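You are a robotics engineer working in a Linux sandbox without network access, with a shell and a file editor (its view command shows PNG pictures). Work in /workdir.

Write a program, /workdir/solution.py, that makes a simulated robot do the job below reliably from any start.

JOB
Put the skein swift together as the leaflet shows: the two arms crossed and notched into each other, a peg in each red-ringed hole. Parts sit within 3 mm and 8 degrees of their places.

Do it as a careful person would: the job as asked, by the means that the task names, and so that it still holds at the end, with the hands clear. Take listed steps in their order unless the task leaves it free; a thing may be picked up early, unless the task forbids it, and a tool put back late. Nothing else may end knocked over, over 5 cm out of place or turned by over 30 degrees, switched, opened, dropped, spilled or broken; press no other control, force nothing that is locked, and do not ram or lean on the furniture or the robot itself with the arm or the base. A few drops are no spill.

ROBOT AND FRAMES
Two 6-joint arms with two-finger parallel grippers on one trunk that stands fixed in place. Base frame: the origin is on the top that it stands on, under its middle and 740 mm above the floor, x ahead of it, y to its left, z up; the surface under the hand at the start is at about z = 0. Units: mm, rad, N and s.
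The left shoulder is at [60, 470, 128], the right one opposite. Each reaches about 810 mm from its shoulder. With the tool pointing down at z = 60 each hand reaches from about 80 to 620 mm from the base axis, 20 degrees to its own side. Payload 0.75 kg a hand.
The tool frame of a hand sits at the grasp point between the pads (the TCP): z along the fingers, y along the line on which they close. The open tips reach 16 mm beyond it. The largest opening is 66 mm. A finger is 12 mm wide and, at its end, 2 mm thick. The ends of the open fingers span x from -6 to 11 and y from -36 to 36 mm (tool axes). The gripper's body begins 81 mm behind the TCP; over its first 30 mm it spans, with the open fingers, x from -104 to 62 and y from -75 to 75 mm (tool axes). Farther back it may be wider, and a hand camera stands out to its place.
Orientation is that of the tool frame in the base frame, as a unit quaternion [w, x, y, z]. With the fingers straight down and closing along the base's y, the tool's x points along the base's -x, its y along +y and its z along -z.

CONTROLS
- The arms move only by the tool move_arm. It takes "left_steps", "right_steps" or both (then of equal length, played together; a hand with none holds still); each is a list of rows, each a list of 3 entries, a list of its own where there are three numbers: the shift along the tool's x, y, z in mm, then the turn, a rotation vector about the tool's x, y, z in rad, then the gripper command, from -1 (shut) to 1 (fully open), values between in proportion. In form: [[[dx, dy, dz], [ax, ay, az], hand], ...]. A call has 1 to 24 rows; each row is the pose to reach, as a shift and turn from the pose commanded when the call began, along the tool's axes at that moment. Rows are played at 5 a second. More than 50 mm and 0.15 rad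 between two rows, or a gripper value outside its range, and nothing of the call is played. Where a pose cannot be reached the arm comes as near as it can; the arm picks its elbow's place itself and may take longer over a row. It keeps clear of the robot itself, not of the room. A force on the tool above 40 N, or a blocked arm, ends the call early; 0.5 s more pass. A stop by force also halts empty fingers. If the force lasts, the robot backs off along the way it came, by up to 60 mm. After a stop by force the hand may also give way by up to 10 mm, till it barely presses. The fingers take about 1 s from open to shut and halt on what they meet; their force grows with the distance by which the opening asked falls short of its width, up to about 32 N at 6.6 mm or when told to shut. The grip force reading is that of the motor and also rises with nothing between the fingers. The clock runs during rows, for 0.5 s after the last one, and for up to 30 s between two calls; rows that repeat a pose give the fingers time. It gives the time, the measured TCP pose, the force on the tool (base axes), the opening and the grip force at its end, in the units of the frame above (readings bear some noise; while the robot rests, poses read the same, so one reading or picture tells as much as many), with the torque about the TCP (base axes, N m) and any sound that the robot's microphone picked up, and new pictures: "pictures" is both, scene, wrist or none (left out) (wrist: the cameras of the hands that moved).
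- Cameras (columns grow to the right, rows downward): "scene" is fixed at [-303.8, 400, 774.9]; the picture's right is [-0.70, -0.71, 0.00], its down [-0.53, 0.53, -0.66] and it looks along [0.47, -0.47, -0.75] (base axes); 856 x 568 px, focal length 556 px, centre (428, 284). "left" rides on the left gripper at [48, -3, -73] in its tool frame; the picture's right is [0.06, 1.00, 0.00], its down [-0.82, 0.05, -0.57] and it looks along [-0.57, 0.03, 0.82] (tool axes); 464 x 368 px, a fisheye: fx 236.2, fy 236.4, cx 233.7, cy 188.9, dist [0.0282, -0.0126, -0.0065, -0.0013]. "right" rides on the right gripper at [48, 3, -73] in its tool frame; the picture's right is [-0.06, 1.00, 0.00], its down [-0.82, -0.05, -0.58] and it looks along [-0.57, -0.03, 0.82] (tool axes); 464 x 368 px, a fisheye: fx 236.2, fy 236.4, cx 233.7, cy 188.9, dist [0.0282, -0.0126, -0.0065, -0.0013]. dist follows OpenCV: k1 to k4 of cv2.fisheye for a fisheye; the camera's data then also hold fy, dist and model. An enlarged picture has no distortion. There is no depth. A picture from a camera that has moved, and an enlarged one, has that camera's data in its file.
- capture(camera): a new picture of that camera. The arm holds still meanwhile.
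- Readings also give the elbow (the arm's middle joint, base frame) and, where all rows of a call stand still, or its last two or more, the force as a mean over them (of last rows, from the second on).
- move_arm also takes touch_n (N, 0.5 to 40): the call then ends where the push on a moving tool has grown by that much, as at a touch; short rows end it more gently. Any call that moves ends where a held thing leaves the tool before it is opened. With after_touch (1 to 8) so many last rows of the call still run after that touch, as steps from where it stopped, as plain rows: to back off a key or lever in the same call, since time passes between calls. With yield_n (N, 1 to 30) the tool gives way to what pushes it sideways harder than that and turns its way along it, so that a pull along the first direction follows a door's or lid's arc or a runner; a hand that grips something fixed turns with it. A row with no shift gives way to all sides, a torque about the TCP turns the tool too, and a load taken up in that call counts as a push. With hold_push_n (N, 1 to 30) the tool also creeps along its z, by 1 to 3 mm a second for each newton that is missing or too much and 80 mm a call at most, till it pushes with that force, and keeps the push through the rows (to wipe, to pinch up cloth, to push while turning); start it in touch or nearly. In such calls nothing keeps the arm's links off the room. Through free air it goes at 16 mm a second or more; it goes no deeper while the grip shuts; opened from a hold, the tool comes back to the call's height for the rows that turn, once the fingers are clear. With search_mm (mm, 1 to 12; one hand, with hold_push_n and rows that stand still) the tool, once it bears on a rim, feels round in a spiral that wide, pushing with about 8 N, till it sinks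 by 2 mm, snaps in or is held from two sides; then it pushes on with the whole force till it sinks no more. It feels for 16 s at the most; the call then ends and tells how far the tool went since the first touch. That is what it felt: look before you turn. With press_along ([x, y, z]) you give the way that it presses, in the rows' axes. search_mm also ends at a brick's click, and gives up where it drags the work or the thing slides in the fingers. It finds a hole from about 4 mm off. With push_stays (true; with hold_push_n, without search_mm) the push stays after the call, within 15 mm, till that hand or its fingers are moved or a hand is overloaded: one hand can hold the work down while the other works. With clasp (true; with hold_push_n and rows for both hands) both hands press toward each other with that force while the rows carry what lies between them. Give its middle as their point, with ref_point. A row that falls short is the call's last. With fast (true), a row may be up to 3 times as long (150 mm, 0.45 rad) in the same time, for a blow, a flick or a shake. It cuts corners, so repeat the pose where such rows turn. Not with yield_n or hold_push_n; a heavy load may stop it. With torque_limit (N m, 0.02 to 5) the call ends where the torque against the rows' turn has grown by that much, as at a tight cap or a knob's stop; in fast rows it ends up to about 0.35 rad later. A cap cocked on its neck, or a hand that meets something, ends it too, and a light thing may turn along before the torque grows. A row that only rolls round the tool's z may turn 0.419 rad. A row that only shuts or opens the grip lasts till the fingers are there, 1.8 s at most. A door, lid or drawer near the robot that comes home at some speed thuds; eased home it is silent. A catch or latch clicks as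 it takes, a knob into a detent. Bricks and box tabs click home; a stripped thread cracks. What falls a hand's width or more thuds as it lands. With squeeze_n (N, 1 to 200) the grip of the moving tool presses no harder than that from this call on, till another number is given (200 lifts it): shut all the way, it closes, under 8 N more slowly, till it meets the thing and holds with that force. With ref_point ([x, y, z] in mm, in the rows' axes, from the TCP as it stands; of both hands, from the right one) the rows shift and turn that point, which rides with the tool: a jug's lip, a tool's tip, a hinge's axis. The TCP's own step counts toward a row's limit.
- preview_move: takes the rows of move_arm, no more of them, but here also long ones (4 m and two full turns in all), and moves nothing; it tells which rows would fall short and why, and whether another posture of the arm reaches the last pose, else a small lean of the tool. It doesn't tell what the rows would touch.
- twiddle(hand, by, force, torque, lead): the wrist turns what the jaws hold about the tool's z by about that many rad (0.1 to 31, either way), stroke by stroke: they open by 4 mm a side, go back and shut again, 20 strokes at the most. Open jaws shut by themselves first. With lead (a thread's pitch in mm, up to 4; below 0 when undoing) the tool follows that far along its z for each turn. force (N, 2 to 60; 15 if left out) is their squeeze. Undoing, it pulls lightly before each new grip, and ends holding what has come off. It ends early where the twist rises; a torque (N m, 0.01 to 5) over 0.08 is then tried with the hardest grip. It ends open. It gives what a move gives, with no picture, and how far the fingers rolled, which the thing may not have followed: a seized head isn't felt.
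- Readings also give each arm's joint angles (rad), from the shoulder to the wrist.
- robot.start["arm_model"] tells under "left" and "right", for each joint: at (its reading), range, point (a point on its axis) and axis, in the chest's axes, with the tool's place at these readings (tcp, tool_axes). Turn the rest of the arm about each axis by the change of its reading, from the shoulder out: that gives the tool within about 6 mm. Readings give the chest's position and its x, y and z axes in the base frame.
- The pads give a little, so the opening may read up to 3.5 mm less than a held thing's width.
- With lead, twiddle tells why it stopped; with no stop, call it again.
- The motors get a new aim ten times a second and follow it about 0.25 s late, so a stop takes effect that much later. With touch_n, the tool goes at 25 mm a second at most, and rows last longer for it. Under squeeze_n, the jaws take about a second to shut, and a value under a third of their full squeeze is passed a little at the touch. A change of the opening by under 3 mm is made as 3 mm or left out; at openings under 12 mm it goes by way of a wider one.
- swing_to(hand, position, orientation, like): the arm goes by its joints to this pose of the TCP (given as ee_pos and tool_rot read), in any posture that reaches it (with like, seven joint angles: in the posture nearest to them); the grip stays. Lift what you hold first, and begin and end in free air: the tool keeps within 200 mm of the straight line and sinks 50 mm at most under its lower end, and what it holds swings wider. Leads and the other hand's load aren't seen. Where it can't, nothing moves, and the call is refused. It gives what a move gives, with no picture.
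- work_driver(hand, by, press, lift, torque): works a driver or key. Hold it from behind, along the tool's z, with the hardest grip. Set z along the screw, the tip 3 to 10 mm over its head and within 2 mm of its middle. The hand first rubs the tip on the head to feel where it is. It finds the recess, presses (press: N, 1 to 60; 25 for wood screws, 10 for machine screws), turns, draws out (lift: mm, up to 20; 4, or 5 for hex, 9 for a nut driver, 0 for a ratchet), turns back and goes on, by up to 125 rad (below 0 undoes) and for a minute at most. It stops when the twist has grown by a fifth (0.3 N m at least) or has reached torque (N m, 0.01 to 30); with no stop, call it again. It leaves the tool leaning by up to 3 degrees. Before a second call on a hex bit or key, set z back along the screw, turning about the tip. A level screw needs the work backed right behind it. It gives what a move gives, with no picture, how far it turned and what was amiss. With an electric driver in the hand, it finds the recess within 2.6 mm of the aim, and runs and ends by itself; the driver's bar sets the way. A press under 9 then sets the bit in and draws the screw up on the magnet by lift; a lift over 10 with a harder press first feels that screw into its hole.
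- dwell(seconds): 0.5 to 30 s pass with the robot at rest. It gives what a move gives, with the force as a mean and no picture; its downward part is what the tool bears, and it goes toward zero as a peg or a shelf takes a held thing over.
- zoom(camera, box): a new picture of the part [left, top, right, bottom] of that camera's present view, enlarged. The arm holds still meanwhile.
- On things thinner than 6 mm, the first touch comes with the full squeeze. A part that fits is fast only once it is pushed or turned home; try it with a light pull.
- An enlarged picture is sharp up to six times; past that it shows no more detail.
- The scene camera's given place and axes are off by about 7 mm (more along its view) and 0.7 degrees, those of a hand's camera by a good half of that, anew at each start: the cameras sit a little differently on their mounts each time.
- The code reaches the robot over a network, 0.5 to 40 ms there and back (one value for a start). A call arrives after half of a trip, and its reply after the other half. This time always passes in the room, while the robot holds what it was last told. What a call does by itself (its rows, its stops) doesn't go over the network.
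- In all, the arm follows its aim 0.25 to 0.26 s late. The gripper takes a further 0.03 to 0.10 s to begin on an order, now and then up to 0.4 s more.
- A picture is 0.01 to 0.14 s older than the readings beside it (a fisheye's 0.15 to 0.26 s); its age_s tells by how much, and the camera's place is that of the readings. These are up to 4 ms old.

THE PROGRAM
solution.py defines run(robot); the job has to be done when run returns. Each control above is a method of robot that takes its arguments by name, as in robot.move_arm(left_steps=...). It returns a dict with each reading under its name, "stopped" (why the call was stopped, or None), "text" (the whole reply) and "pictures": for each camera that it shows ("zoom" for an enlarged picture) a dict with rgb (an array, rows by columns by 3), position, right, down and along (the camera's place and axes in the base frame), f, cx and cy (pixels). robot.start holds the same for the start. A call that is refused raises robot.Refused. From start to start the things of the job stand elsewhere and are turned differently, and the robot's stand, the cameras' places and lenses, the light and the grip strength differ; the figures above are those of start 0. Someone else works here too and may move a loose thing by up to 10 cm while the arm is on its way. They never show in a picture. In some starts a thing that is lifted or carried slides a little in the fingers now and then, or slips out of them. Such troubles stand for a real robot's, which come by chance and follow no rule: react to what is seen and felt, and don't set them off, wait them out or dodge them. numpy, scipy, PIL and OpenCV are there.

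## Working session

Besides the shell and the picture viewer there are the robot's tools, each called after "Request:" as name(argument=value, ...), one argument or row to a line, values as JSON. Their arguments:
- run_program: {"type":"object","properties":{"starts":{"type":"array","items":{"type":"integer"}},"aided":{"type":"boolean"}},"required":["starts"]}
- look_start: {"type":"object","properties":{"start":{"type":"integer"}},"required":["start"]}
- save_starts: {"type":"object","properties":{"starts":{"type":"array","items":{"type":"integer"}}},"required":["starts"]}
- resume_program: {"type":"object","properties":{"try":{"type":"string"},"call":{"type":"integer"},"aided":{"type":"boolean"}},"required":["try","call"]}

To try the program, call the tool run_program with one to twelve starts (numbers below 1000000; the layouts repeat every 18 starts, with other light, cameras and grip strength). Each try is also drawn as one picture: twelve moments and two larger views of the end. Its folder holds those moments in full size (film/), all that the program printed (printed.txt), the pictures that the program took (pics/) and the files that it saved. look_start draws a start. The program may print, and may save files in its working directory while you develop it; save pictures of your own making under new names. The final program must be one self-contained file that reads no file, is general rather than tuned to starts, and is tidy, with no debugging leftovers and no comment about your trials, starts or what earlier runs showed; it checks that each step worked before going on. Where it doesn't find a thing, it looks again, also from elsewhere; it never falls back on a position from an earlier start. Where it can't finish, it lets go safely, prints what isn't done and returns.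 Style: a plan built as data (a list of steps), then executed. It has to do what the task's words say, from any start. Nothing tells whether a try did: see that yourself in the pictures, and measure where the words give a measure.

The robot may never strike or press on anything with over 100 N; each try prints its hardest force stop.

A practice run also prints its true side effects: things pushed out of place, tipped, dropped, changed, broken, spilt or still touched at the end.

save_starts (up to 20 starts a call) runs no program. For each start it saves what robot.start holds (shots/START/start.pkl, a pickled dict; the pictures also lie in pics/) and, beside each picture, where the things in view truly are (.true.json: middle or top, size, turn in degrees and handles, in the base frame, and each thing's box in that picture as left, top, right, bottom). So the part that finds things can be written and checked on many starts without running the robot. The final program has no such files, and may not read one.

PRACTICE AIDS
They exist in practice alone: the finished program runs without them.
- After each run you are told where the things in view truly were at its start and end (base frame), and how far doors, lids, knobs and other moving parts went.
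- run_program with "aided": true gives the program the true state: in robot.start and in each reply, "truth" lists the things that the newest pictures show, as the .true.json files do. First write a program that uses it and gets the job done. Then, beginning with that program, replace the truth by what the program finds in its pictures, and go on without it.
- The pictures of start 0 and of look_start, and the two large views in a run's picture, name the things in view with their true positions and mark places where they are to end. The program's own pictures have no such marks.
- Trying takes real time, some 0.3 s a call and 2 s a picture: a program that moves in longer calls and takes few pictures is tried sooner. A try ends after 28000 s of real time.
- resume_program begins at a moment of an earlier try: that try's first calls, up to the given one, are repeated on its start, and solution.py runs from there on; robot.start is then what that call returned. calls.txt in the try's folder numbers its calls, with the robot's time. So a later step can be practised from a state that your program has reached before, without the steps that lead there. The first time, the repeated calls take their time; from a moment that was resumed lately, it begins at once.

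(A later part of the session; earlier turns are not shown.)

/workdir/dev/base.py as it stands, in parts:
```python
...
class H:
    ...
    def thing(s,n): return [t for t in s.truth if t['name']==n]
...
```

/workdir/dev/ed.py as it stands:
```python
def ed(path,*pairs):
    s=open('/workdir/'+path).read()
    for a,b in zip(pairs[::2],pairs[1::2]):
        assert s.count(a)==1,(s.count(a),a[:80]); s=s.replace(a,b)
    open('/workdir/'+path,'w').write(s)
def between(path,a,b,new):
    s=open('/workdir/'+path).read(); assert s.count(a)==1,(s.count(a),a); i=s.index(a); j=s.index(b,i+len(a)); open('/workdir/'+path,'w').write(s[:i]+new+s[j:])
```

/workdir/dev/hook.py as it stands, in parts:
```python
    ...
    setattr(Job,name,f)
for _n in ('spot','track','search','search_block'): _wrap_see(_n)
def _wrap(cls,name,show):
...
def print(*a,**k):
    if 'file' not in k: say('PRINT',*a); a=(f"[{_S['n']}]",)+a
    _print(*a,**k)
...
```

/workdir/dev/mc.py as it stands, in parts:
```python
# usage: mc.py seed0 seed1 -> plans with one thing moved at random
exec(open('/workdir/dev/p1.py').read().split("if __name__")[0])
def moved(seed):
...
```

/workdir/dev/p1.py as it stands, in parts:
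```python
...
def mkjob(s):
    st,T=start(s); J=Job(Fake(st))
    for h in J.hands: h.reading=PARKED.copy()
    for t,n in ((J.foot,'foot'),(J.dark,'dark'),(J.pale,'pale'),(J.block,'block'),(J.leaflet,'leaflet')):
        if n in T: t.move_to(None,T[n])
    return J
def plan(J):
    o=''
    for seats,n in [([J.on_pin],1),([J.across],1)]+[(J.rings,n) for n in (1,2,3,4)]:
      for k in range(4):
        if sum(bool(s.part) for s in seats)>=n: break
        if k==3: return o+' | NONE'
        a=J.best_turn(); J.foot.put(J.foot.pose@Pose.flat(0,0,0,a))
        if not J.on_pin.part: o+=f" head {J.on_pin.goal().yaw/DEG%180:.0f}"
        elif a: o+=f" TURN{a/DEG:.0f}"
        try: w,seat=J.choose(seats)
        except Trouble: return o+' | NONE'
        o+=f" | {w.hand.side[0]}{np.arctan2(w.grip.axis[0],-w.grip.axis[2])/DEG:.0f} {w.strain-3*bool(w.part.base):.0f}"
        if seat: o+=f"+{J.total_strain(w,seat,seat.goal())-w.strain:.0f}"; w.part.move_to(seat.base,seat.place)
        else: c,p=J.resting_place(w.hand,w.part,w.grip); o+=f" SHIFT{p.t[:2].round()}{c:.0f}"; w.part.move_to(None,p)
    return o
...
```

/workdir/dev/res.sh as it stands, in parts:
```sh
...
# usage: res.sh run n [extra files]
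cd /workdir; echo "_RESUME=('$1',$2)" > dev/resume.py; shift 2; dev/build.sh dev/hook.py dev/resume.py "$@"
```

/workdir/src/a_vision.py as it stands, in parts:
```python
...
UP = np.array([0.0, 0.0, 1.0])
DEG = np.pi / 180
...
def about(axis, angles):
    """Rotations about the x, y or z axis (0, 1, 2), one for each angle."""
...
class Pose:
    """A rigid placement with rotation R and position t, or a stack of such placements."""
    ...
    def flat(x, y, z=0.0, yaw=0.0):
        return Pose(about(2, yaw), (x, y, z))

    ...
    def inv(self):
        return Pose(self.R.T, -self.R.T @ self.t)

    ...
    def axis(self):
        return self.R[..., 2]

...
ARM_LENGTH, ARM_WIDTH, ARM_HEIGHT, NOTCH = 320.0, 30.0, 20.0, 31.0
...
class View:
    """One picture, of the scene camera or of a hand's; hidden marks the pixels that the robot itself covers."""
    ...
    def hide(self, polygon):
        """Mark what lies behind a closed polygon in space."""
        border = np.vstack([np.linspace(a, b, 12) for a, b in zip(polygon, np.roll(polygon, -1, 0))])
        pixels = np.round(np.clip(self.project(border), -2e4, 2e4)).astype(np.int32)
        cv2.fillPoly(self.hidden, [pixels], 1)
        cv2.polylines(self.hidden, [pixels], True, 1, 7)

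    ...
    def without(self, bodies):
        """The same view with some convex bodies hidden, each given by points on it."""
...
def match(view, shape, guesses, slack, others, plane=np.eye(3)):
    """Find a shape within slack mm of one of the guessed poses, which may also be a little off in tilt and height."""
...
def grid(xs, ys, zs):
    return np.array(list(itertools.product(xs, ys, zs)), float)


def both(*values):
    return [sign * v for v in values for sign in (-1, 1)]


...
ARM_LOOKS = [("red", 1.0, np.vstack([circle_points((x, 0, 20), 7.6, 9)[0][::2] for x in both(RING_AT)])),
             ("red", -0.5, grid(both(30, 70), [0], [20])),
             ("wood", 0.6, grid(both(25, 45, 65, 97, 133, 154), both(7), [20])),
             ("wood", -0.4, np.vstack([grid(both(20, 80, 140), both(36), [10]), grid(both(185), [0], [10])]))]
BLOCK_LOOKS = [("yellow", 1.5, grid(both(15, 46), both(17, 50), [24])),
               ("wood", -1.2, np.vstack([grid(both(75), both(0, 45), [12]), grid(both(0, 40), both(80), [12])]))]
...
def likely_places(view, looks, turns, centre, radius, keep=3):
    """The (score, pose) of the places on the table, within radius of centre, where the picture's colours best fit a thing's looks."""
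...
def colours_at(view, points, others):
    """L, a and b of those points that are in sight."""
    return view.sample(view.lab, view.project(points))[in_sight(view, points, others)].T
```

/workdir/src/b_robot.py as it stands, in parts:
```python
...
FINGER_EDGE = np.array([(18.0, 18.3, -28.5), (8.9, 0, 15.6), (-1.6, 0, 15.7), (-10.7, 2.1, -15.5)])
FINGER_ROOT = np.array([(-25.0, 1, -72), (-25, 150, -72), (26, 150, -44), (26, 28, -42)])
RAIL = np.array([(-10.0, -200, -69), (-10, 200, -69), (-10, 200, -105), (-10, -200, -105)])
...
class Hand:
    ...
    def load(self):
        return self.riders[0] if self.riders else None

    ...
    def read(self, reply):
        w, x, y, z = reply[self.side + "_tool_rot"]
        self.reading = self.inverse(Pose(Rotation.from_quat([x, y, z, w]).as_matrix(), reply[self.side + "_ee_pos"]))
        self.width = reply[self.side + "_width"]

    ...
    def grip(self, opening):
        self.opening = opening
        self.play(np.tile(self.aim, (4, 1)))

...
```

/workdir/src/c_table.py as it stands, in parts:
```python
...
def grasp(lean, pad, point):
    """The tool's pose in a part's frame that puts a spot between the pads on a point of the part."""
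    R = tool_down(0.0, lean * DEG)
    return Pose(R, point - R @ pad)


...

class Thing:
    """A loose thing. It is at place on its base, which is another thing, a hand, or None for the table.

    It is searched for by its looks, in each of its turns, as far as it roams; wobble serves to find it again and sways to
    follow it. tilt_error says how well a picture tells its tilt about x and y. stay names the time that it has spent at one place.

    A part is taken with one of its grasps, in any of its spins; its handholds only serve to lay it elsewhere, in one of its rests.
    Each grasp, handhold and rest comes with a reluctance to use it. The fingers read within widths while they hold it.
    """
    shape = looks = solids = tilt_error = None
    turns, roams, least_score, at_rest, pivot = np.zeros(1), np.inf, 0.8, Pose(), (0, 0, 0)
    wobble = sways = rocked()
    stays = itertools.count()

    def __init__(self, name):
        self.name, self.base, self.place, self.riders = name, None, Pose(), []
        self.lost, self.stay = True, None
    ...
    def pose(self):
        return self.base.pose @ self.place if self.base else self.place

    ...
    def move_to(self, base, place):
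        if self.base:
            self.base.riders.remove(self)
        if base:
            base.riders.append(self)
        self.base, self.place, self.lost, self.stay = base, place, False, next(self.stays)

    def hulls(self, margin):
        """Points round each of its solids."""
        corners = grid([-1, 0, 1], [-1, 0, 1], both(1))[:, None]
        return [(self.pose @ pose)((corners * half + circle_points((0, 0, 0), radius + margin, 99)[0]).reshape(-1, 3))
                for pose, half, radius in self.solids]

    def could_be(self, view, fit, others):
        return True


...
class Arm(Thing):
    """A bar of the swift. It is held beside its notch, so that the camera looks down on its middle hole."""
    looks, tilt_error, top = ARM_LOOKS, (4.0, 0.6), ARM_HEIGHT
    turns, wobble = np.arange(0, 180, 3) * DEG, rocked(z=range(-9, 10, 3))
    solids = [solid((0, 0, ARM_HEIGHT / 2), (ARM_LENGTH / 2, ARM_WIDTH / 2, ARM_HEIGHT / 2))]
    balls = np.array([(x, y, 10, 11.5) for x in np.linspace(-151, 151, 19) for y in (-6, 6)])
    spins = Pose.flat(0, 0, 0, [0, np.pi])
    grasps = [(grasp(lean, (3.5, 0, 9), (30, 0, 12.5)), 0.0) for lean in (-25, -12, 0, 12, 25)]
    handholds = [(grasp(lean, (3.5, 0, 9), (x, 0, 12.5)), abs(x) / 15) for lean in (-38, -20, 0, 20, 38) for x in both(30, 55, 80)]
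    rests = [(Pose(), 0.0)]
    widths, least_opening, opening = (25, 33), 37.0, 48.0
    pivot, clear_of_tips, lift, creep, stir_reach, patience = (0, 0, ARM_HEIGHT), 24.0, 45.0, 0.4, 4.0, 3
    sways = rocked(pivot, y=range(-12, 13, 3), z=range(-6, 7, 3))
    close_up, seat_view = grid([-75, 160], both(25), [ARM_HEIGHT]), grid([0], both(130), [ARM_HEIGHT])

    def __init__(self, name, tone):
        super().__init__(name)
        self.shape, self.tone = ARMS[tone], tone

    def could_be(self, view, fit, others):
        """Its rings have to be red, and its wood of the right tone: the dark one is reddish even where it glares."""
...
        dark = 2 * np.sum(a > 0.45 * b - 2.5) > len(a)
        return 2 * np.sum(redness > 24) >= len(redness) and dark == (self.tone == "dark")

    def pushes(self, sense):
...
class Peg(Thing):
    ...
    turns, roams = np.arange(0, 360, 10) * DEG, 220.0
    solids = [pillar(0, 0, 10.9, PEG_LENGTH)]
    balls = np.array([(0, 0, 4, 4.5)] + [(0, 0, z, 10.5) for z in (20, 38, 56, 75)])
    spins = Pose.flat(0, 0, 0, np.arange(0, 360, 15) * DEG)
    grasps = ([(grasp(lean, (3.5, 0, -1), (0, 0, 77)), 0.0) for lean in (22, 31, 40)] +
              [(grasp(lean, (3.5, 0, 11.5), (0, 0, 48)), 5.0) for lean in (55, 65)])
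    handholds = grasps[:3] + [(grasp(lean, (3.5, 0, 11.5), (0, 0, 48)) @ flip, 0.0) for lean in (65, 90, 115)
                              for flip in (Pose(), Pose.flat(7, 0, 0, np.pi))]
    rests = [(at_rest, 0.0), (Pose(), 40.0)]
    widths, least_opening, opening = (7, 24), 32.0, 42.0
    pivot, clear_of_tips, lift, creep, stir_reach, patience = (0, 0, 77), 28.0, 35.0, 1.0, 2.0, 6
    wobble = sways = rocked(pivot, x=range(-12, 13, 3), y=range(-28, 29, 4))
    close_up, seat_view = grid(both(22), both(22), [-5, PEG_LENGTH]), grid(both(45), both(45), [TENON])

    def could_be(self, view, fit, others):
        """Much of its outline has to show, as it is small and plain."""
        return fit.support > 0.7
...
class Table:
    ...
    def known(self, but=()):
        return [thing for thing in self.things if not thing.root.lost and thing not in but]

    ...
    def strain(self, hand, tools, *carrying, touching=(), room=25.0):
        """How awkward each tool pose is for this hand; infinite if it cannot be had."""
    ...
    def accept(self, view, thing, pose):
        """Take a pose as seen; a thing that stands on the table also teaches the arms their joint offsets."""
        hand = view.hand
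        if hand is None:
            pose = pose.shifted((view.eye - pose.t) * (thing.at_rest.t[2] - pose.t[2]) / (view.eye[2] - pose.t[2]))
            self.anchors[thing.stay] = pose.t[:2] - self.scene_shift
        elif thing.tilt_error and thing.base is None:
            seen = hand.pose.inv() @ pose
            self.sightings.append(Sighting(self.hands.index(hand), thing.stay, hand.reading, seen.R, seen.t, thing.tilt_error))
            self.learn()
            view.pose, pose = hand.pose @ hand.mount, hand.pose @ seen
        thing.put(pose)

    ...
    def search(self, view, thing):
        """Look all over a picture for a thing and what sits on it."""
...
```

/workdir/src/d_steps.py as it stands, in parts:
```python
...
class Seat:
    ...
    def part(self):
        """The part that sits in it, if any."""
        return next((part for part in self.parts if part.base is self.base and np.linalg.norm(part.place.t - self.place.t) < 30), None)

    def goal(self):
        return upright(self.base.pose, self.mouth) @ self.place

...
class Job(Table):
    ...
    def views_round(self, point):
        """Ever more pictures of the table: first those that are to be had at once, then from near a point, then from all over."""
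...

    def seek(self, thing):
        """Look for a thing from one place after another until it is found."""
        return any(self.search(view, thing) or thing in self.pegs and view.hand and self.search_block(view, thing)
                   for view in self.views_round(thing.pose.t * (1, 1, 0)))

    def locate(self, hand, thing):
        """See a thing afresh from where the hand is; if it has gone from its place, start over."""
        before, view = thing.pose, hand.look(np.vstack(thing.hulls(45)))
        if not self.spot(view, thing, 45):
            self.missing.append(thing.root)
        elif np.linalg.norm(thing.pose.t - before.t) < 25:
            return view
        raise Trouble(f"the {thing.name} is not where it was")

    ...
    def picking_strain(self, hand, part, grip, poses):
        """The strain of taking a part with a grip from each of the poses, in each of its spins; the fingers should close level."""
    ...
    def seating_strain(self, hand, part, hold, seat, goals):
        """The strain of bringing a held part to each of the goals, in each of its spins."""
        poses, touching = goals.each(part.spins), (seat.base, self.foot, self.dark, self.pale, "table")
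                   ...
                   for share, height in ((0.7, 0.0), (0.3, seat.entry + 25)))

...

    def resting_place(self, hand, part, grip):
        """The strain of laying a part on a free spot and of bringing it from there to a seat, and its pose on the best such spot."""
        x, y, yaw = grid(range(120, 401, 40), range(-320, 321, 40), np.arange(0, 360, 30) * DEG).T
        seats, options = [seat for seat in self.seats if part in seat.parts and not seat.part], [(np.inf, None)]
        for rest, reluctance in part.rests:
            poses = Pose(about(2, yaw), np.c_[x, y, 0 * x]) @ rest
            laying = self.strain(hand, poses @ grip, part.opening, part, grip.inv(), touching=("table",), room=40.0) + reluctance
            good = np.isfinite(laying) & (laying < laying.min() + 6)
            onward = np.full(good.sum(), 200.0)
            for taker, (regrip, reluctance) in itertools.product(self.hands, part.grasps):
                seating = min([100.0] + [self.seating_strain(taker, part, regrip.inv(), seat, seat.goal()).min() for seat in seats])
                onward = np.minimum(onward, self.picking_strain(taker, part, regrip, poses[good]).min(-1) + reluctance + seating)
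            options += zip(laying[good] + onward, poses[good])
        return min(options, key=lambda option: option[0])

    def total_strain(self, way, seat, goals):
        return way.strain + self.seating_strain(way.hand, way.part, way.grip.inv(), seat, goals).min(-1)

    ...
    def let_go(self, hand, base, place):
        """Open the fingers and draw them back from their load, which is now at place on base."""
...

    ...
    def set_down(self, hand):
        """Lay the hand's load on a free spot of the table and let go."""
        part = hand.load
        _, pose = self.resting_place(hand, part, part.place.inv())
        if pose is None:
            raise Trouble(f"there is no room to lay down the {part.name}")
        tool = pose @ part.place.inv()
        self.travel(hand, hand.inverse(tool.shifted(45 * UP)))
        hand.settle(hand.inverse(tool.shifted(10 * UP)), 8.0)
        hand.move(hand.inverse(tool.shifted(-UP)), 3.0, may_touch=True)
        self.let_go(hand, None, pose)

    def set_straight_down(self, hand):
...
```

Request:
run_program(
  starts=[4122,73531,520400,9183,311062,64517,808080,27007,155546],
)

```text
start 4122: the program ran to its end; ended at 380 s after 253 calls; force stops 0; side effects: none; picture: runs/035_start4122/film.png
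truly, at the start (base frame, mm): swift foot middle [199.0, -78.0, 38.0], turned -97.0 degrees; dark arm middle [116.0, 156.0, 10.0], turned 0.0 degrees; pale arm middle [122.0, 258.0, 10.0], turned 9.0 degrees; swift peg middle [196.0, -217.0, 54.0], turned -93.0 degrees; swift peg middle [266.0, -220.0, 54.0], turned -93.0 degrees; swift peg middle [194.0, -277.0, 54.0], turned -93.0 degrees; swift peg middle [264.0, -280.0, 54.0], turned -93.0 degrees; swift leaflet middle [476.0, 14.0, 133.0], turned -72.0 degrees; peg block middle [230.0, -248.0, 12.0], turned -93.0 degrees
truly, at the end (base frame, mm): swift foot middle [199.0, -78.0, 38.0], turned -97.0 degrees; dark arm middle [199.0, -78.0, 52.0], turned 134.0 degrees; pale arm middle [199.0, -78.0, 52.0], turned 44.0 degrees; swift peg middle [279.0, -160.0, 92.0], turned -88.0 degrees; swift peg middle [118.0, 5.0, 92.0], turned -57.0 degrees; swift peg middle [281.0, 2.0, 92.0], turned -90.0 degrees; swift peg middle [115.0, -158.0, 91.0], turned -60.0 degrees; peg block middle [230.0, -248.0, 12.0], turned -92.0 degrees
The swift is put together.

start 73531: the program ran to its end; ended at 393 s after 272 calls; force stops 0; side effects: none; picture: runs/035_start73531/film.png
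truly, at the start (base frame, mm): swift foot middle [182.0, -50.0, 38.0], turned -104.0 degrees; dark arm middle [175.0, 104.0, 10.0], turned -6.0 degrees; pale arm middle [196.0, 242.0, 10.0], turned -20.0 degrees; swift peg middle [211.0, -318.0, 54.0], turned -60.0 degrees; swift peg middle [272.0, -283.0, 54.0], turned -60.0 degrees; swift peg middle [241.0, -370.0, 54.0], turned -60.0 degrees; swift peg middle [301.0, -335.0, 54.0], turned -60.0 degrees; peg block middle [256.0, -327.0, 12.0], turned -60.0 degrees; swift leaflet middle [494.0, 29.0, 133.0], turned -97.0 degrees
truly, at the end (base frame, mm): swift foot middle [182.0, -50.0, 38.0], turned -104.0 degrees; dark arm middle [182.0, -50.0, 52.0], turned 34.0 degrees; pale arm middle [182.0, -50.0, 52.0], turned -56.0 degrees; swift peg middle [118.0, 45.0, 92.0], turned 37.0 degrees; swift peg middle [86.0, -114.0, 92.0], turned -25.0 degrees; swift peg middle [277.0, 14.0, 92.0], turned 20.0 degrees; swift peg middle [246.0, -146.0, 91.0], turned -43.0 degrees; peg block middle [255.0, -324.0, 12.0], turned -61.0 degrees
notch the pale arm into the dark one: the pale arm is not where it was
The swift is put together.

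start 520400: the program ran to its end; ended at 451 s after 293 calls; force stops 0; side effects: none; picture: runs/035_start520400/film.png
truly, at the start (base frame, mm): swift foot middle [77.0, 156.0, 38.0], turned 90.0 degrees; dark arm middle [122.0, -100.0, 10.0], turned -171.0 degrees; pale arm middle [53.0, -248.0, 10.0], turned 166.0 degrees; swift peg middle [234.0, 326.0, 54.0], turned 112.0 degrees; swift peg middle [169.0, 300.0, 54.0], turned 112.0 degrees; swift peg middle [212.0, 382.0, 54.0], turned 112.0 degrees; swift peg middle [147.0, 356.0, 54.0], turned 112.0 degrees; peg block middle [190.0, 341.0, 12.0], turned 112.0 degrees
truly, at the end (base frame, mm): swift foot middle [77.0, 156.0, 38.0], turned 90.0 degrees; dark arm middle [77.0, 157.0, 52.0], turned 25.0 degrees; pale arm middle [77.0, 157.0, 52.0], turned -65.0 degrees; swift peg middle [181.0, 205.0, 92.0], turned 115.0 degrees; swift peg middle [28.0, 261.0, 91.0], turned 147.0 degrees; swift peg middle [126.0, 52.0, 91.0], turned 171.0 degrees; swift peg middle [-27.0, 108.0, 92.0], turned 24.0 degrees; peg block middle [192.0, 339.0, 12.0], turned 113.0 degrees
notch the pale arm into the dark one: stopped in row 7 (right hand): the held thing left the tool; the commanded pose is now the measured one
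The swift is put together.

start 9183: the program ran to its end; ended at 410 s after 270 calls; force stops 0; side effects: none; picture: runs/035_start9183/film.png
truly, at the start (base frame, mm): swift foot middle [182.0, -39.0, 38.0], turned -77.0 degrees; dark arm middle [251.0, 135.0, 10.0], turned -23.0 degrees; pale arm middle [145.0, 289.0, 10.0], turned -12.0 degrees; swift peg middle [70.0, -261.0, 54.0], turned -62.0 degrees; swift peg middle [132.0, -228.0, 54.0], turned -62.0 degrees; swift peg middle [98.0, -314.0, 54.0], turned -62.0 degrees; swift peg middle [160.0, -281.0, 54.0], turned -62.0 degrees; swift leaflet middle [465.0, -185.0, 133.0], turned -95.0 degrees; peg block middle [115.0, -271.0, 12.0], turned -62.0 degrees
truly, at the end (base frame, mm): swift foot middle [182.0, -39.0, 38.0], turned -77.0 degrees; dark arm middle [182.0, -39.0, 52.0], turned -69.0 degrees; pale arm middle [182.0, -39.0, 52.0], turned 22.0 degrees; swift peg middle [289.0, 4.0, 91.0], turned -125.0 degrees; swift peg middle [75.0, -81.0, 92.0], turned -67.0 degrees; swift peg middle [140.0, 68.0, 92.0], turned 172.0 degrees; swift peg middle [224.0, -146.0, 92.0], turned -99.0 degrees; swift leaflet middle [465.0, -185.0, 133.0], turned -95.0 degrees
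notch the pale arm into the dark one: the pale arm is not where it was
notch the pale arm into the dark one: the pale arm is not where it was
The swift is put together.

start 311062: the program ran to its end; ended at 877 s after 505 calls; force stops 0; side effects: none; picture: runs/035_start311062/film.png
truly, at the start (base frame, mm): swift foot middle [182.0, -71.0, 38.0], turned -53.0 degrees; dark arm middle [129.0, 177.0, 10.0], turned 12.0 degrees; pale arm middle [148.0, 309.0, 10.0], turned 13.0 degrees; swift peg middle [155.0, -254.0, 54.0], turned -72.0 degrees; swift peg middle [221.0, -232.0, 54.0], turned -72.0 degrees; swift peg middle [173.0, -311.0, 54.0], turned -72.0 degrees; swift peg middle [240.0, -289.0, 54.0], turned -72.0 degrees; peg block middle [197.0, -272.0, 12.0], turned -72.0 degrees; swift leaflet middle [527.0, -58.0, 133.0], turned -89.0 degrees
truly, at the end (base frame, mm): swift foot middle [182.0, -71.0, 38.0], turned -53.0 degrees; dark arm middle [182.0, -70.0, 52.0], turned 129.0 degrees; pale arm middle [144.0, 325.0, 15.0], turned 19.0 degrees; swift peg middle [155.0, -254.0, 54.0], turned -72.0 degrees; swift peg middle [221.0, -232.0, 54.0], turned -72.0 degrees; swift peg middle [173.0, -311.0, 54.0], turned -72.0 degrees; swift peg middle [240.0, -289.0, 54.0], turned -72.0 degrees; peg block middle [197.0, -272.0, 12.0], turned -72.0 degrees
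notch the pale arm into the dark one: stopped in row 9 (left hand): the held thing left the tool; the commanded pose is now the measured one
notch the pale arm into the dark one: no hand can fetch the part and bring it to its place
notch the pale arm into the dark one: no hand can fetch the part and bring it to its place
notch the pale arm into the dark one: no hand can fetch the part and bring it to its place
notch the pale arm into the dark one: no hand can fetch the part and bring it to its place
notch the pale arm into the dark one: no hand can fetch the part and bring it to its place
notch the pale arm into the dark one: no hand can fetch the part and bring it to its place
notch the pale arm into the dark one: no hand can fetch the part and bring it to its place
notch the pale arm into the dark one: no hand can fetch the part and bring it to its place
notch the pale arm into the dark one: no hand can fetch the part and bring it to its place
notch the pale arm into the dark one: no hand can fetch the part and bring it to its place
notch the pale arm into the dark one: no hand can fetch the part and bring it to its place
Not done: notch the pale arm into the dark one; put peg 1 of 4 in a red-ringed hole; put peg 2 of 4 in a red-ringed hole; put peg 3 of 4 in a red-ringed hole; put peg 4 of 4 in a red-ringed hole; look over the swift

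start 64517: the program ran to its end; ended at 384 s after 256 calls; force stops 0; side effects: none; picture: runs/035_start64517/film.png
truly, at the start (base frame, mm): swift foot middle [166.0, -55.0, 38.0], turned -107.0 degrees; dark arm middle [258.0, 132.0, 10.0], turned -4.0 degrees; pale arm middle [202.0, 267.0, 10.0], turned -11.0 degrees; swift peg middle [49.0, -201.0, 54.0], turned -119.0 degrees; swift peg middle [110.0, -234.0, 54.0], turned -119.0 degrees; swift peg middle [20.0, -253.0, 54.0], turned -119.0 degrees; swift peg middle [82.0, -287.0, 54.0], turned -119.0 degrees; swift leaflet middle [412.0, -163.0, 133.0], turned -103.0 degrees; peg block middle [65.0, -244.0, 12.0], turned -119.0 degrees
truly, at the end (base frame, mm): swift foot middle [166.0, -55.0, 38.0], turned -107.0 degrees; dark arm middle [166.0, -55.0, 52.0], turned 32.0 degrees; pale arm middle [166.0, -55.0, 52.0], turned 122.0 degrees; swift peg middle [69.0, -116.0, 92.0], turned -121.0 degrees; swift peg middle [227.0, -153.0, 91.0], turned -135.0 degrees; swift peg middle [263.0, 7.0, 92.0], turned -116.0 degrees; swift peg middle [105.0, 42.0, 92.0], turned -16.0 degrees; swift leaflet middle [412.0, -163.0, 133.0], turned -103.0 degrees
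The swift is put together.

start 808080: the program ran to its end; ended at 440 s after 286 calls; force stops 0; side effects: none; picture: runs/035_start808080/film.png
truly, at the start (base frame, mm): swift foot middle [161.0, 65.0, 38.0], turned 53.0 degrees; dark arm middle [85.0, -197.0, 10.0], turned -180.0 degrees; pale arm middle [83.0, -306.0, 10.0], turned -170.0 degrees; swift peg middle [200.0, 282.0, 54.0], turned 114.0 degrees; swift peg middle [136.0, 254.0, 54.0], turned 114.0 degrees; swift peg middle [175.0, 337.0, 54.0], turned 114.0 degrees; swift peg middle [111.0, 309.0, 54.0], turned 114.0 degrees; peg block middle [156.0, 295.0, 12.0], turned 114.0 degrees
truly, at the end (base frame, mm): swift foot middle [161.0, 65.0, 38.0], turned 53.0 degrees; dark arm middle [161.0, 65.0, 52.0], turned 58.0 degrees; pale arm middle [161.0, 65.0, 52.0], turned -32.0 degrees; swift peg middle [221.0, 163.0, 92.0], turned 87.0 degrees; swift peg middle [62.0, 126.0, 91.0], turned 119.0 degrees; swift peg middle [101.0, -33.0, 92.0], turned 164.0 degrees; swift peg middle [259.0, 5.0, 92.0], turned 14.0 degrees; peg block middle [156.0, 294.0, 12.0], turned 114.0 degrees
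notch the pale arm into the dark one: the pale arm was lost from sight
The swift is put together.

start 27007: the program ran to its end; ended at 380 s after 252 calls; force stops 0; side effects: none; picture: runs/035_start27007/film.png
truly, at the start (base frame, mm): swift foot middle [166.0, 1.0, 38.0], turned -76.0 degrees; dark arm middle [250.0, 260.0, 10.0], turned -6.0 degrees; pale arm middle [256.0, 345.0, 10.0], turned -3.0 degrees; swift peg middle [175.0, -174.0, 54.0], turned -68.0 degrees; swift peg middle [240.0, -147.0, 54.0], turned -68.0 degrees; swift peg middle [198.0, -229.0, 54.0], turned -68.0 degrees; swift peg middle [262.0, -203.0, 54.0], turned -68.0 degrees; swift leaflet middle [461.0, -48.0, 133.0], turned -80.0 degrees; peg block middle [219.0, -188.0, 12.0], turned -68.0 degrees
truly, at the end (base frame, mm): swift foot middle [166.0, 1.0, 38.0], turned -76.0 degrees; dark arm middle [166.0, 1.0, 52.0], turned 49.0 degrees; pale arm middle [166.0, 1.0, 52.0], turned -41.0 degrees; swift peg middle [80.0, 76.0, 92.0], turned -10.0 degrees; swift peg middle [254.0, -75.0, 91.0], turned -73.0 degrees; swift peg middle [241.0, 88.0, 92.0], turned -40.0 degrees; swift peg middle [91.0, -86.0, 92.0], turned -41.0 degrees
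The swift is put together.

start 155546: the program ran to its end; ended at 404 s after 265 calls; force stops 0; side effects: none; picture: runs/035_start155546/film.png
truly, at the start (base frame, mm): swift foot middle [136.0, -85.0, 38.0], turned -100.0 degrees; dark arm middle [148.0, 203.0, 10.0], turned -1.0 degrees; pale arm middle [150.0, 275.0, 10.0], turned 7.0 degrees; swift peg middle [65.0, -239.0, 54.0], turned -96.0 degrees; swift peg middle [135.0, -246.0, 54.0], turned -96.0 degrees; swift peg middle [59.0, -299.0, 54.0], turned -96.0 degrees; swift peg middle [129.0, -306.0, 54.0], turned -96.0 degrees; swift leaflet middle [403.0, -84.0, 133.0], turned -70.0 degrees; peg block middle [97.0, -272.0, 12.0], turned -96.0 degrees
truly, at the end (base frame, mm): swift foot middle [136.0, -85.0, 38.0], turned -100.0 degrees; dark arm middle [136.0, -85.0, 52.0], turned 110.0 degrees; pale arm middle [137.0, -85.0, 52.0], turned 21.0 degrees; swift peg middle [30.0, -127.0, 92.0], turned -83.0 degrees; swift peg middle [177.0, -193.0, 92.0], turned -98.0 degrees; swift peg middle [244.0, -43.0, 91.0], turned -11.0 degrees; swift peg middle [96.0, 22.0, 92.0], turned -159.0 degrees
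The swift is put together.
```

```bash
cd /workdir; R=runs/035_start311062; sed -n 70,86p $R/calls.txt | cut -c1-150; ls $R/pics/*.png | sed 's/.*\///' | sed -n 26,50p | tr '\n' ' '; ls $R/film; ls $R
```

```text
70 134.7 s zoom
71 137.0 s move_arm
72 138.3 s move_arm
73 138.3 s zoom
74 139.9 s move_arm
75 141.2 s move_arm
76 141.2 s zoom
77 143.0 s move_arm
78 145.9 s move_arm
79 147.2 s move_arm
80 149.1 s move_arm
81 150.8 s move_arm
82 152.6 s move_arm
83 152.6 s capture
84 152.8 s zoom
85 156.3 s move_arm
86 156.3 s capture
077_left.png 080_left.png 084_left.png 088_zoom.png 091_zoom.png 095_zoom.png 103_left.png 104_zoom.png 106_left.png 109_left.png 111_left.png 112_zoom.png 116_right.png 117_zoom.png 120_left.png 121_zoom.png 125_right.png 126_zoom.png 130_left.png 131_zoom.png 134_right.png 135_zoom.png 139_left.png 140_zoom.png 143_right.png 00_0s.png
01_42s.png
02_70s.png
03_110s.png
04_149s.png
05_218s.png
06_271s.png
07_382s.png
08_478s.png
09_668s.png
10_782s.png
11_877s.png
calls.txt
film
film.png
pics
printed.txt
solution.py
```

```bash
cd /workdir; python3 - <<'E'
import cv2,numpy as np
R='runs/035_start311062/pics/'
ims=[]
for f in ('095_zoom','104_zoom','106_left','109_left'):
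    im=cv2.imread(R+f+'.png'); s=min(520/im.shape[1],380/im.shape[0]); im=cv2.resize(im,None,fx=s,fy=s,interpolation=cv2.INTER_AREA); c=np.zeros((380,520,3),np.uint8); c[:im.shape[0],:im.shape[1]]=im[:380,:520]; ims.append(c)
cv2.imwrite('v/a.png',np.vstack([np.hstack(ims[:2]),np.hstack(ims[2:])]))
E
```

```text
(no output)
```

View /workdir/v/a.png

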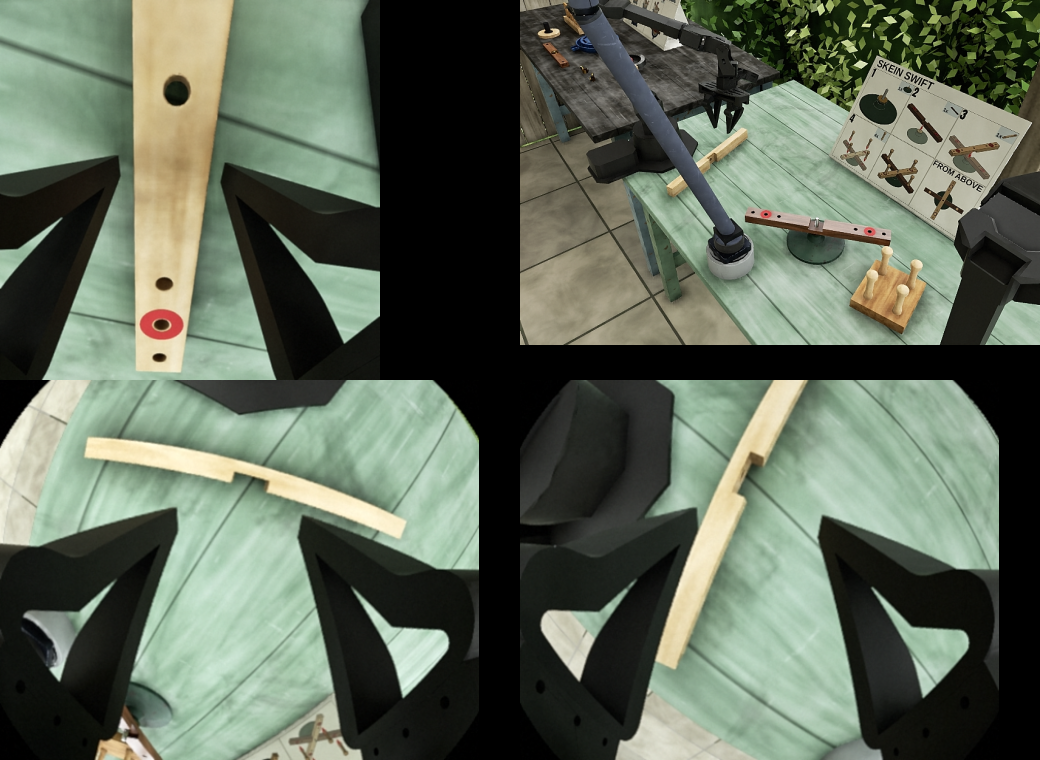

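```bash
cd /workdir; cat > /tmp/ed1.py <<'E'
exec(open('/workdir/dev/ed.py').read())
ed('src/a_vision.py',
'''BLOCK_LOOKS = [''','''OVERTURNED_ARM_LOOKS = [("wood", 1.3, grid(both(25, 45, 65, 97, 115, 133, 154), both(4), [20])),
                        ("wood", -1.0, np.vstack([grid(both(20, 80, 140), both(36), [10]), grid(both(178), both(0, 5), [15])]))]
BLOCK_LOOKS = [''')
ed('src/c_table.py',
'''class Thing:
''','''def rolled(degrees, height=0.0):
    """The pose of a bar that is rolled about its length, with its lowest edge at some height above the table."""
    R = about(0, degrees * DEG)
    return Pose(R, (height + np.abs(R[2]) @ (0, ARM_WIDTH / 2, ARM_HEIGHT / 2)) * UP - R @ (0, 0, ARM_HEIGHT / 2))


class Thing:
''',
'''    A part is taken with one of its grasps, in any of its spins; its handholds only serve to lay it elsewhere, in one of its rests.
    Each grasp, handhold and rest comes with a reluctance to use it. The fingers read within widths while they hold it.
''','''    A part is taken with one of its grasps, in any of its spins, and the fingers then read within its widths. Its handholds only
    serve to lay it elsewhere, in one of its rests: a pose to let it go in, and the pose that it then falls to.
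    Each grasp, handhold and rest comes with a reluctance to use it.
''',
'''so that the camera looks down on its middle hole."""
''','''so that the camera looks down on its middle hole.

    If it has fallen on its side or back, it is righted a quarter turn at a time, by letting it go tilted past its balance.
    """
''',
'''    rests = [(Pose(), 0.0)]
    widths, least_opening, opening = (25, 33), 37.0, 48.0
''','''    handholds += [(rolled(roll).inv() @ Pose.flat(0, 0, 0, yaw) @ grasp(lean, (3.5, 0, 9), (x, 0, height)), 0.0)
                  for roll, height in ((90, 22.5), (180, 12.5)) for yaw in (0, np.pi) for lean in (-15, 0, 15) for x in both(32)]
    lies = [Pose(), rolled(90), Pose.flat(0, 0, 0, np.pi) @ rolled(90), rolled(180)]
    rests = [(Pose(), Pose(), 0.0), (rolled(43), Pose.flat(0, 11), 10.0), (rolled(114, 36), rolled(90), 20.0)]
    widths, least_opening, opening = (16, 33), 37.0, 48.0
''',
'''        """Its rings have to be red, and its wood of the right tone: the dark one is reddish even where it glares."""
        _, redness, _ = colours_at(view, fit.pose(ARM_LOOKS[0][2]), others)
        _, a, b = colours_at(view, fit.pose(ARM_LOOKS[2][2]), others)
        dark = 2 * np.sum(a > 0.45 * b - 2.5) > len(a)
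        return 2 * np.sum(redness > 24) >= len(redness) and dark == (self.tone == "dark")
''','''        """Red rings have to show on top unless it is overturned, and its wood's tone has to be right: reddish for the dark one."""
        lie = max(self.lies, key=lambda lie: lie.R[2] @ fit.pose.R[2])
        level = fit.pose @ lie.inv()
        _, redness, _ = colours_at(view, level(ARM_LOOKS[0][2]), others)
        _, a, b = colours_at(view, level(ARM_LOOKS[2][2]), others)
        ringed, dark = 2 * np.sum(redness > 24) >= len(redness), 2 * np.sum(a > 0.45 * b - 2.5) > len(a)
        return ringed == (lie is self.lies[0]) and dark == (self.tone == "dark")
''',
"    rests = [(at_rest, 0.0), (Pose(), 40.0)]","    rests = [(at_rest, at_rest, 0.0), (Pose(), Pose(), 40.0)]",
'''a thing that stands on the table also teaches''','''a thing that stands upright on the table also teaches''',
"        elif thing.tilt_error and thing.base is None:","        elif thing.tilt_error and thing.base is None and pose.axis[2] > 0.9:")
between('src/d_steps.py','    def seek(self, thing):','    def locate(','''    def search_overturned(self, view, bar):
        """Look near its last place for a bar that may have fallen on its side or back; the picture has to tell clearly how it lies."""
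        rest, others = view.without([hull for other in self.known([bar]) for hull in other.hulls(3)]), self.others([bar])
        score, guess = likely_places(rest, OVERTURNED_ARM_LOOKS, bar.turns, bar.pose.t, 220.0)[0]
        if score < bar.least_score:
            return False
        *_, second, best = sorted((match(view, bar.shape, guess @ bar.wobble @ lie, 20, others) for lie in bar.lies), key=lambda fit: fit.support)
        found = best.support > max(0.7, second.support + 0.04) and best.count > 80 and bar.could_be(view, best, others)
        if found:
            bar.move_to(None, best.pose)
        return found

    def seek(self, thing):
        """Look for a thing from one place after another until it is found; a hand's camera can also tell how a part has fallen."""
        closer = self.search_block if thing in self.pegs else self.search_overturned if isinstance(thing, Arm) else None
        return any(self.search(view, thing) or closer and view.hand and closer(view, thing)
                   for view in self.views_round(thing.pose.t * (1, 1, 0)))

''')
between('src/d_steps.py','    def resting_place(','    def total_strain(','''    def resting_place(self, hand, part, grip):
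        """The strain of laying a part on the best free spot and of bringing it from there to a seat, and its poses as let go and at rest."""
        x, y, yaw = grid(range(120, 401, 40), range(-320, 321, 40), np.arange(0, 360, 30) * DEG).T
        spots = Pose(about(2, yaw), np.c_[x, y, 0 * x])
        seats, options = [seat for seat in self.seats if part in seat.parts and not seat.part], [(np.inf, None, None)]
        for release, rest, reluctance in part.rests:
            laying = self.strain(hand, spots @ release @ grip, part.opening, part, grip.inv(), touching=("table",), room=40.0) + reluctance
            good = np.isfinite(laying) & (laying < laying.min() + 6)
            onward, poses = np.full(good.sum(), 200.0), spots[good] @ rest
            for taker, (regrip, reluctance) in itertools.product(self.hands, part.grasps):
                seating = min([100.0] + [self.seating_strain(taker, part, regrip.inv(), seat, seat.goal()).min() for seat in seats])
                onward = np.minimum(onward, self.picking_strain(taker, part, regrip, poses).min(-1) + reluctance + seating)
            options += zip(laying[good] + onward, spots[good] @ release, poses)
        return min(options, key=lambda option: option[0])

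''')
ed('src/d_steps.py',
'''        _, pose = self.resting_place(hand, part, part.place.inv())
        if pose is None:''','''        _, release, rest = self.resting_place(hand, part, part.place.inv())
        if rest is None:''',
"        tool = pose @ part.place.inv()\n","        tool = release @ part.place.inv()\n",
"        self.let_go(hand, None, pose)\n","        self.let_go(hand, None, rest)\n")
ed('dev/p1.py',"c,p=J.resting_place","c,_,p=J.resting_place")
ed('dev/hook.py',"('spot','track','search','search_block')","('spot','track','search','search_block','search_overturned')")
E
python3 /tmp/ed1.py; cat > /tmp/o1.py <<'E'
exec(open('/workdir/dev/p1.py').read().split("if __name__")[0])
from PIL import Image
R='/workdir/runs/035_start311062/pics/'
for f in sorted(glob.glob(R+'*_left.png')+glob.glob(R+'*_right.png')):
    n=int(f.split('/')[-1][:3])
    if not 100<n<145: continue
    J=mkjob(4); d=json.load(open(f[:-3]+'json')); d['rgb']=np.array(Image.open(f).convert('RGB')); h=J.hands['right' in f]; v=View(d,h)
    tool=v.pose@h.mount.inv(); v.hide(tool(RAIL))
    for side in (1,-1): v.hide(tool((np.vstack([FINGER_EDGE, FINGER_ROOT]) + (0, (48 if 'left' in f else 66) / 2, 0)) * (1, side, 1)))
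    J.dark.move_to(J.foot,Pose.flat(0,0,42,129*DEG-J.foot.pose.yaw)); b=J.pale; b.lost=True
    rest=v.without([x for o in J.known([b]) for x in o.hulls(3)]); sc,g=likely_places(rest,OVERTURNED_ARM_LOOKS,b.turns,b.pose.t,220.)[0]
    S=[match(v,b.shape,g@b.wobble@l,20,J.others([b])) for l in b.lies]
    t0=time.time(); ok=J.search_overturned(v,b)
    print(n,f"score {sc:.2f}",g.t[:2],[f"{s.support:.2f}/{s.count}" for s in S],ok,(b.pose((0,0,10)).round(),b.pose.axis.round(2)) if ok else '',f"{time.time()-t0:.1f}s")
    if ok and n<110: print('   ',plan(J))
E
python3 /tmp/o1.py
```

```text
103 score 0.92 [245. 360.] ['0.20/266', '0.51/294', '0.53/140', '0.44/122'] False  1.1s
106 score 1.28 [165. 340.] ['0.30/254', '0.89/112', '0.98/111', '0.59/116'] True (array([157., 334.,  18.]), array([-0.3 ,  0.95,  0.01])) 1.0s
     | l0 0 SHIFT[170. 314.]14 | l-12 0+1 | r22 0+0 | r22 0+0 | r22 0+0 | r22 1+0
109 score 0.83 [155. 315.] ['0.50/129', '0.80/229', '0.87/115', '0.63/115'] True (array([163., 319.,  22.]), array([-0.28,  0.96, -0.03])) 1.0s
     | l0 0 SHIFT[170. 314.]14 | l-12 0+1 | r22 0+0 | r22 0+0 | r22 0+0 | r22 1+0
111 score 1.30 [170. 335.] ['0.30/204', '0.68/256', '0.78/107', '0.60/95'] True (array([164., 336.,  16.]), array([-0.34,  0.94,  0.04])) 0.8s
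116 score 0.64 [255. 405.] ['0.31/262', '0.28/249', '0.51/101', '0.34/104'] False  0.1s
120 score 0.41 [185. 340.] ['0.33/100', '0.76/103', '1.00/26', '0.92/25'] False  0.1s
125 score 0.47 [-25. 245.] ['0.35/20', '0.31/153', '0.33/49', '0.50/94'] False  0.1s
130 score 0.37 [ 50. 125.] ['0.30/148', '0.46/180', '0.30/80', '0.25/89'] False  0.1s
134 score 1.30 [130. 345.] ['0.50/270', '0.49/270', '0.97/120', '0.69/120'] True (array([125., 334.,  17.]), array([-0.36,  0.93,  0.05])) 0.8s
139 score 0.31 [ 50. 120.] ['0.38/107', '0.38/95', '0.56/25', '0.47/19'] False  0.1s
143 score 0.16 [340. 325.] ['0.29/125', '0.72/25', '0.41/112', '0.50/28'] False  0.1s
```

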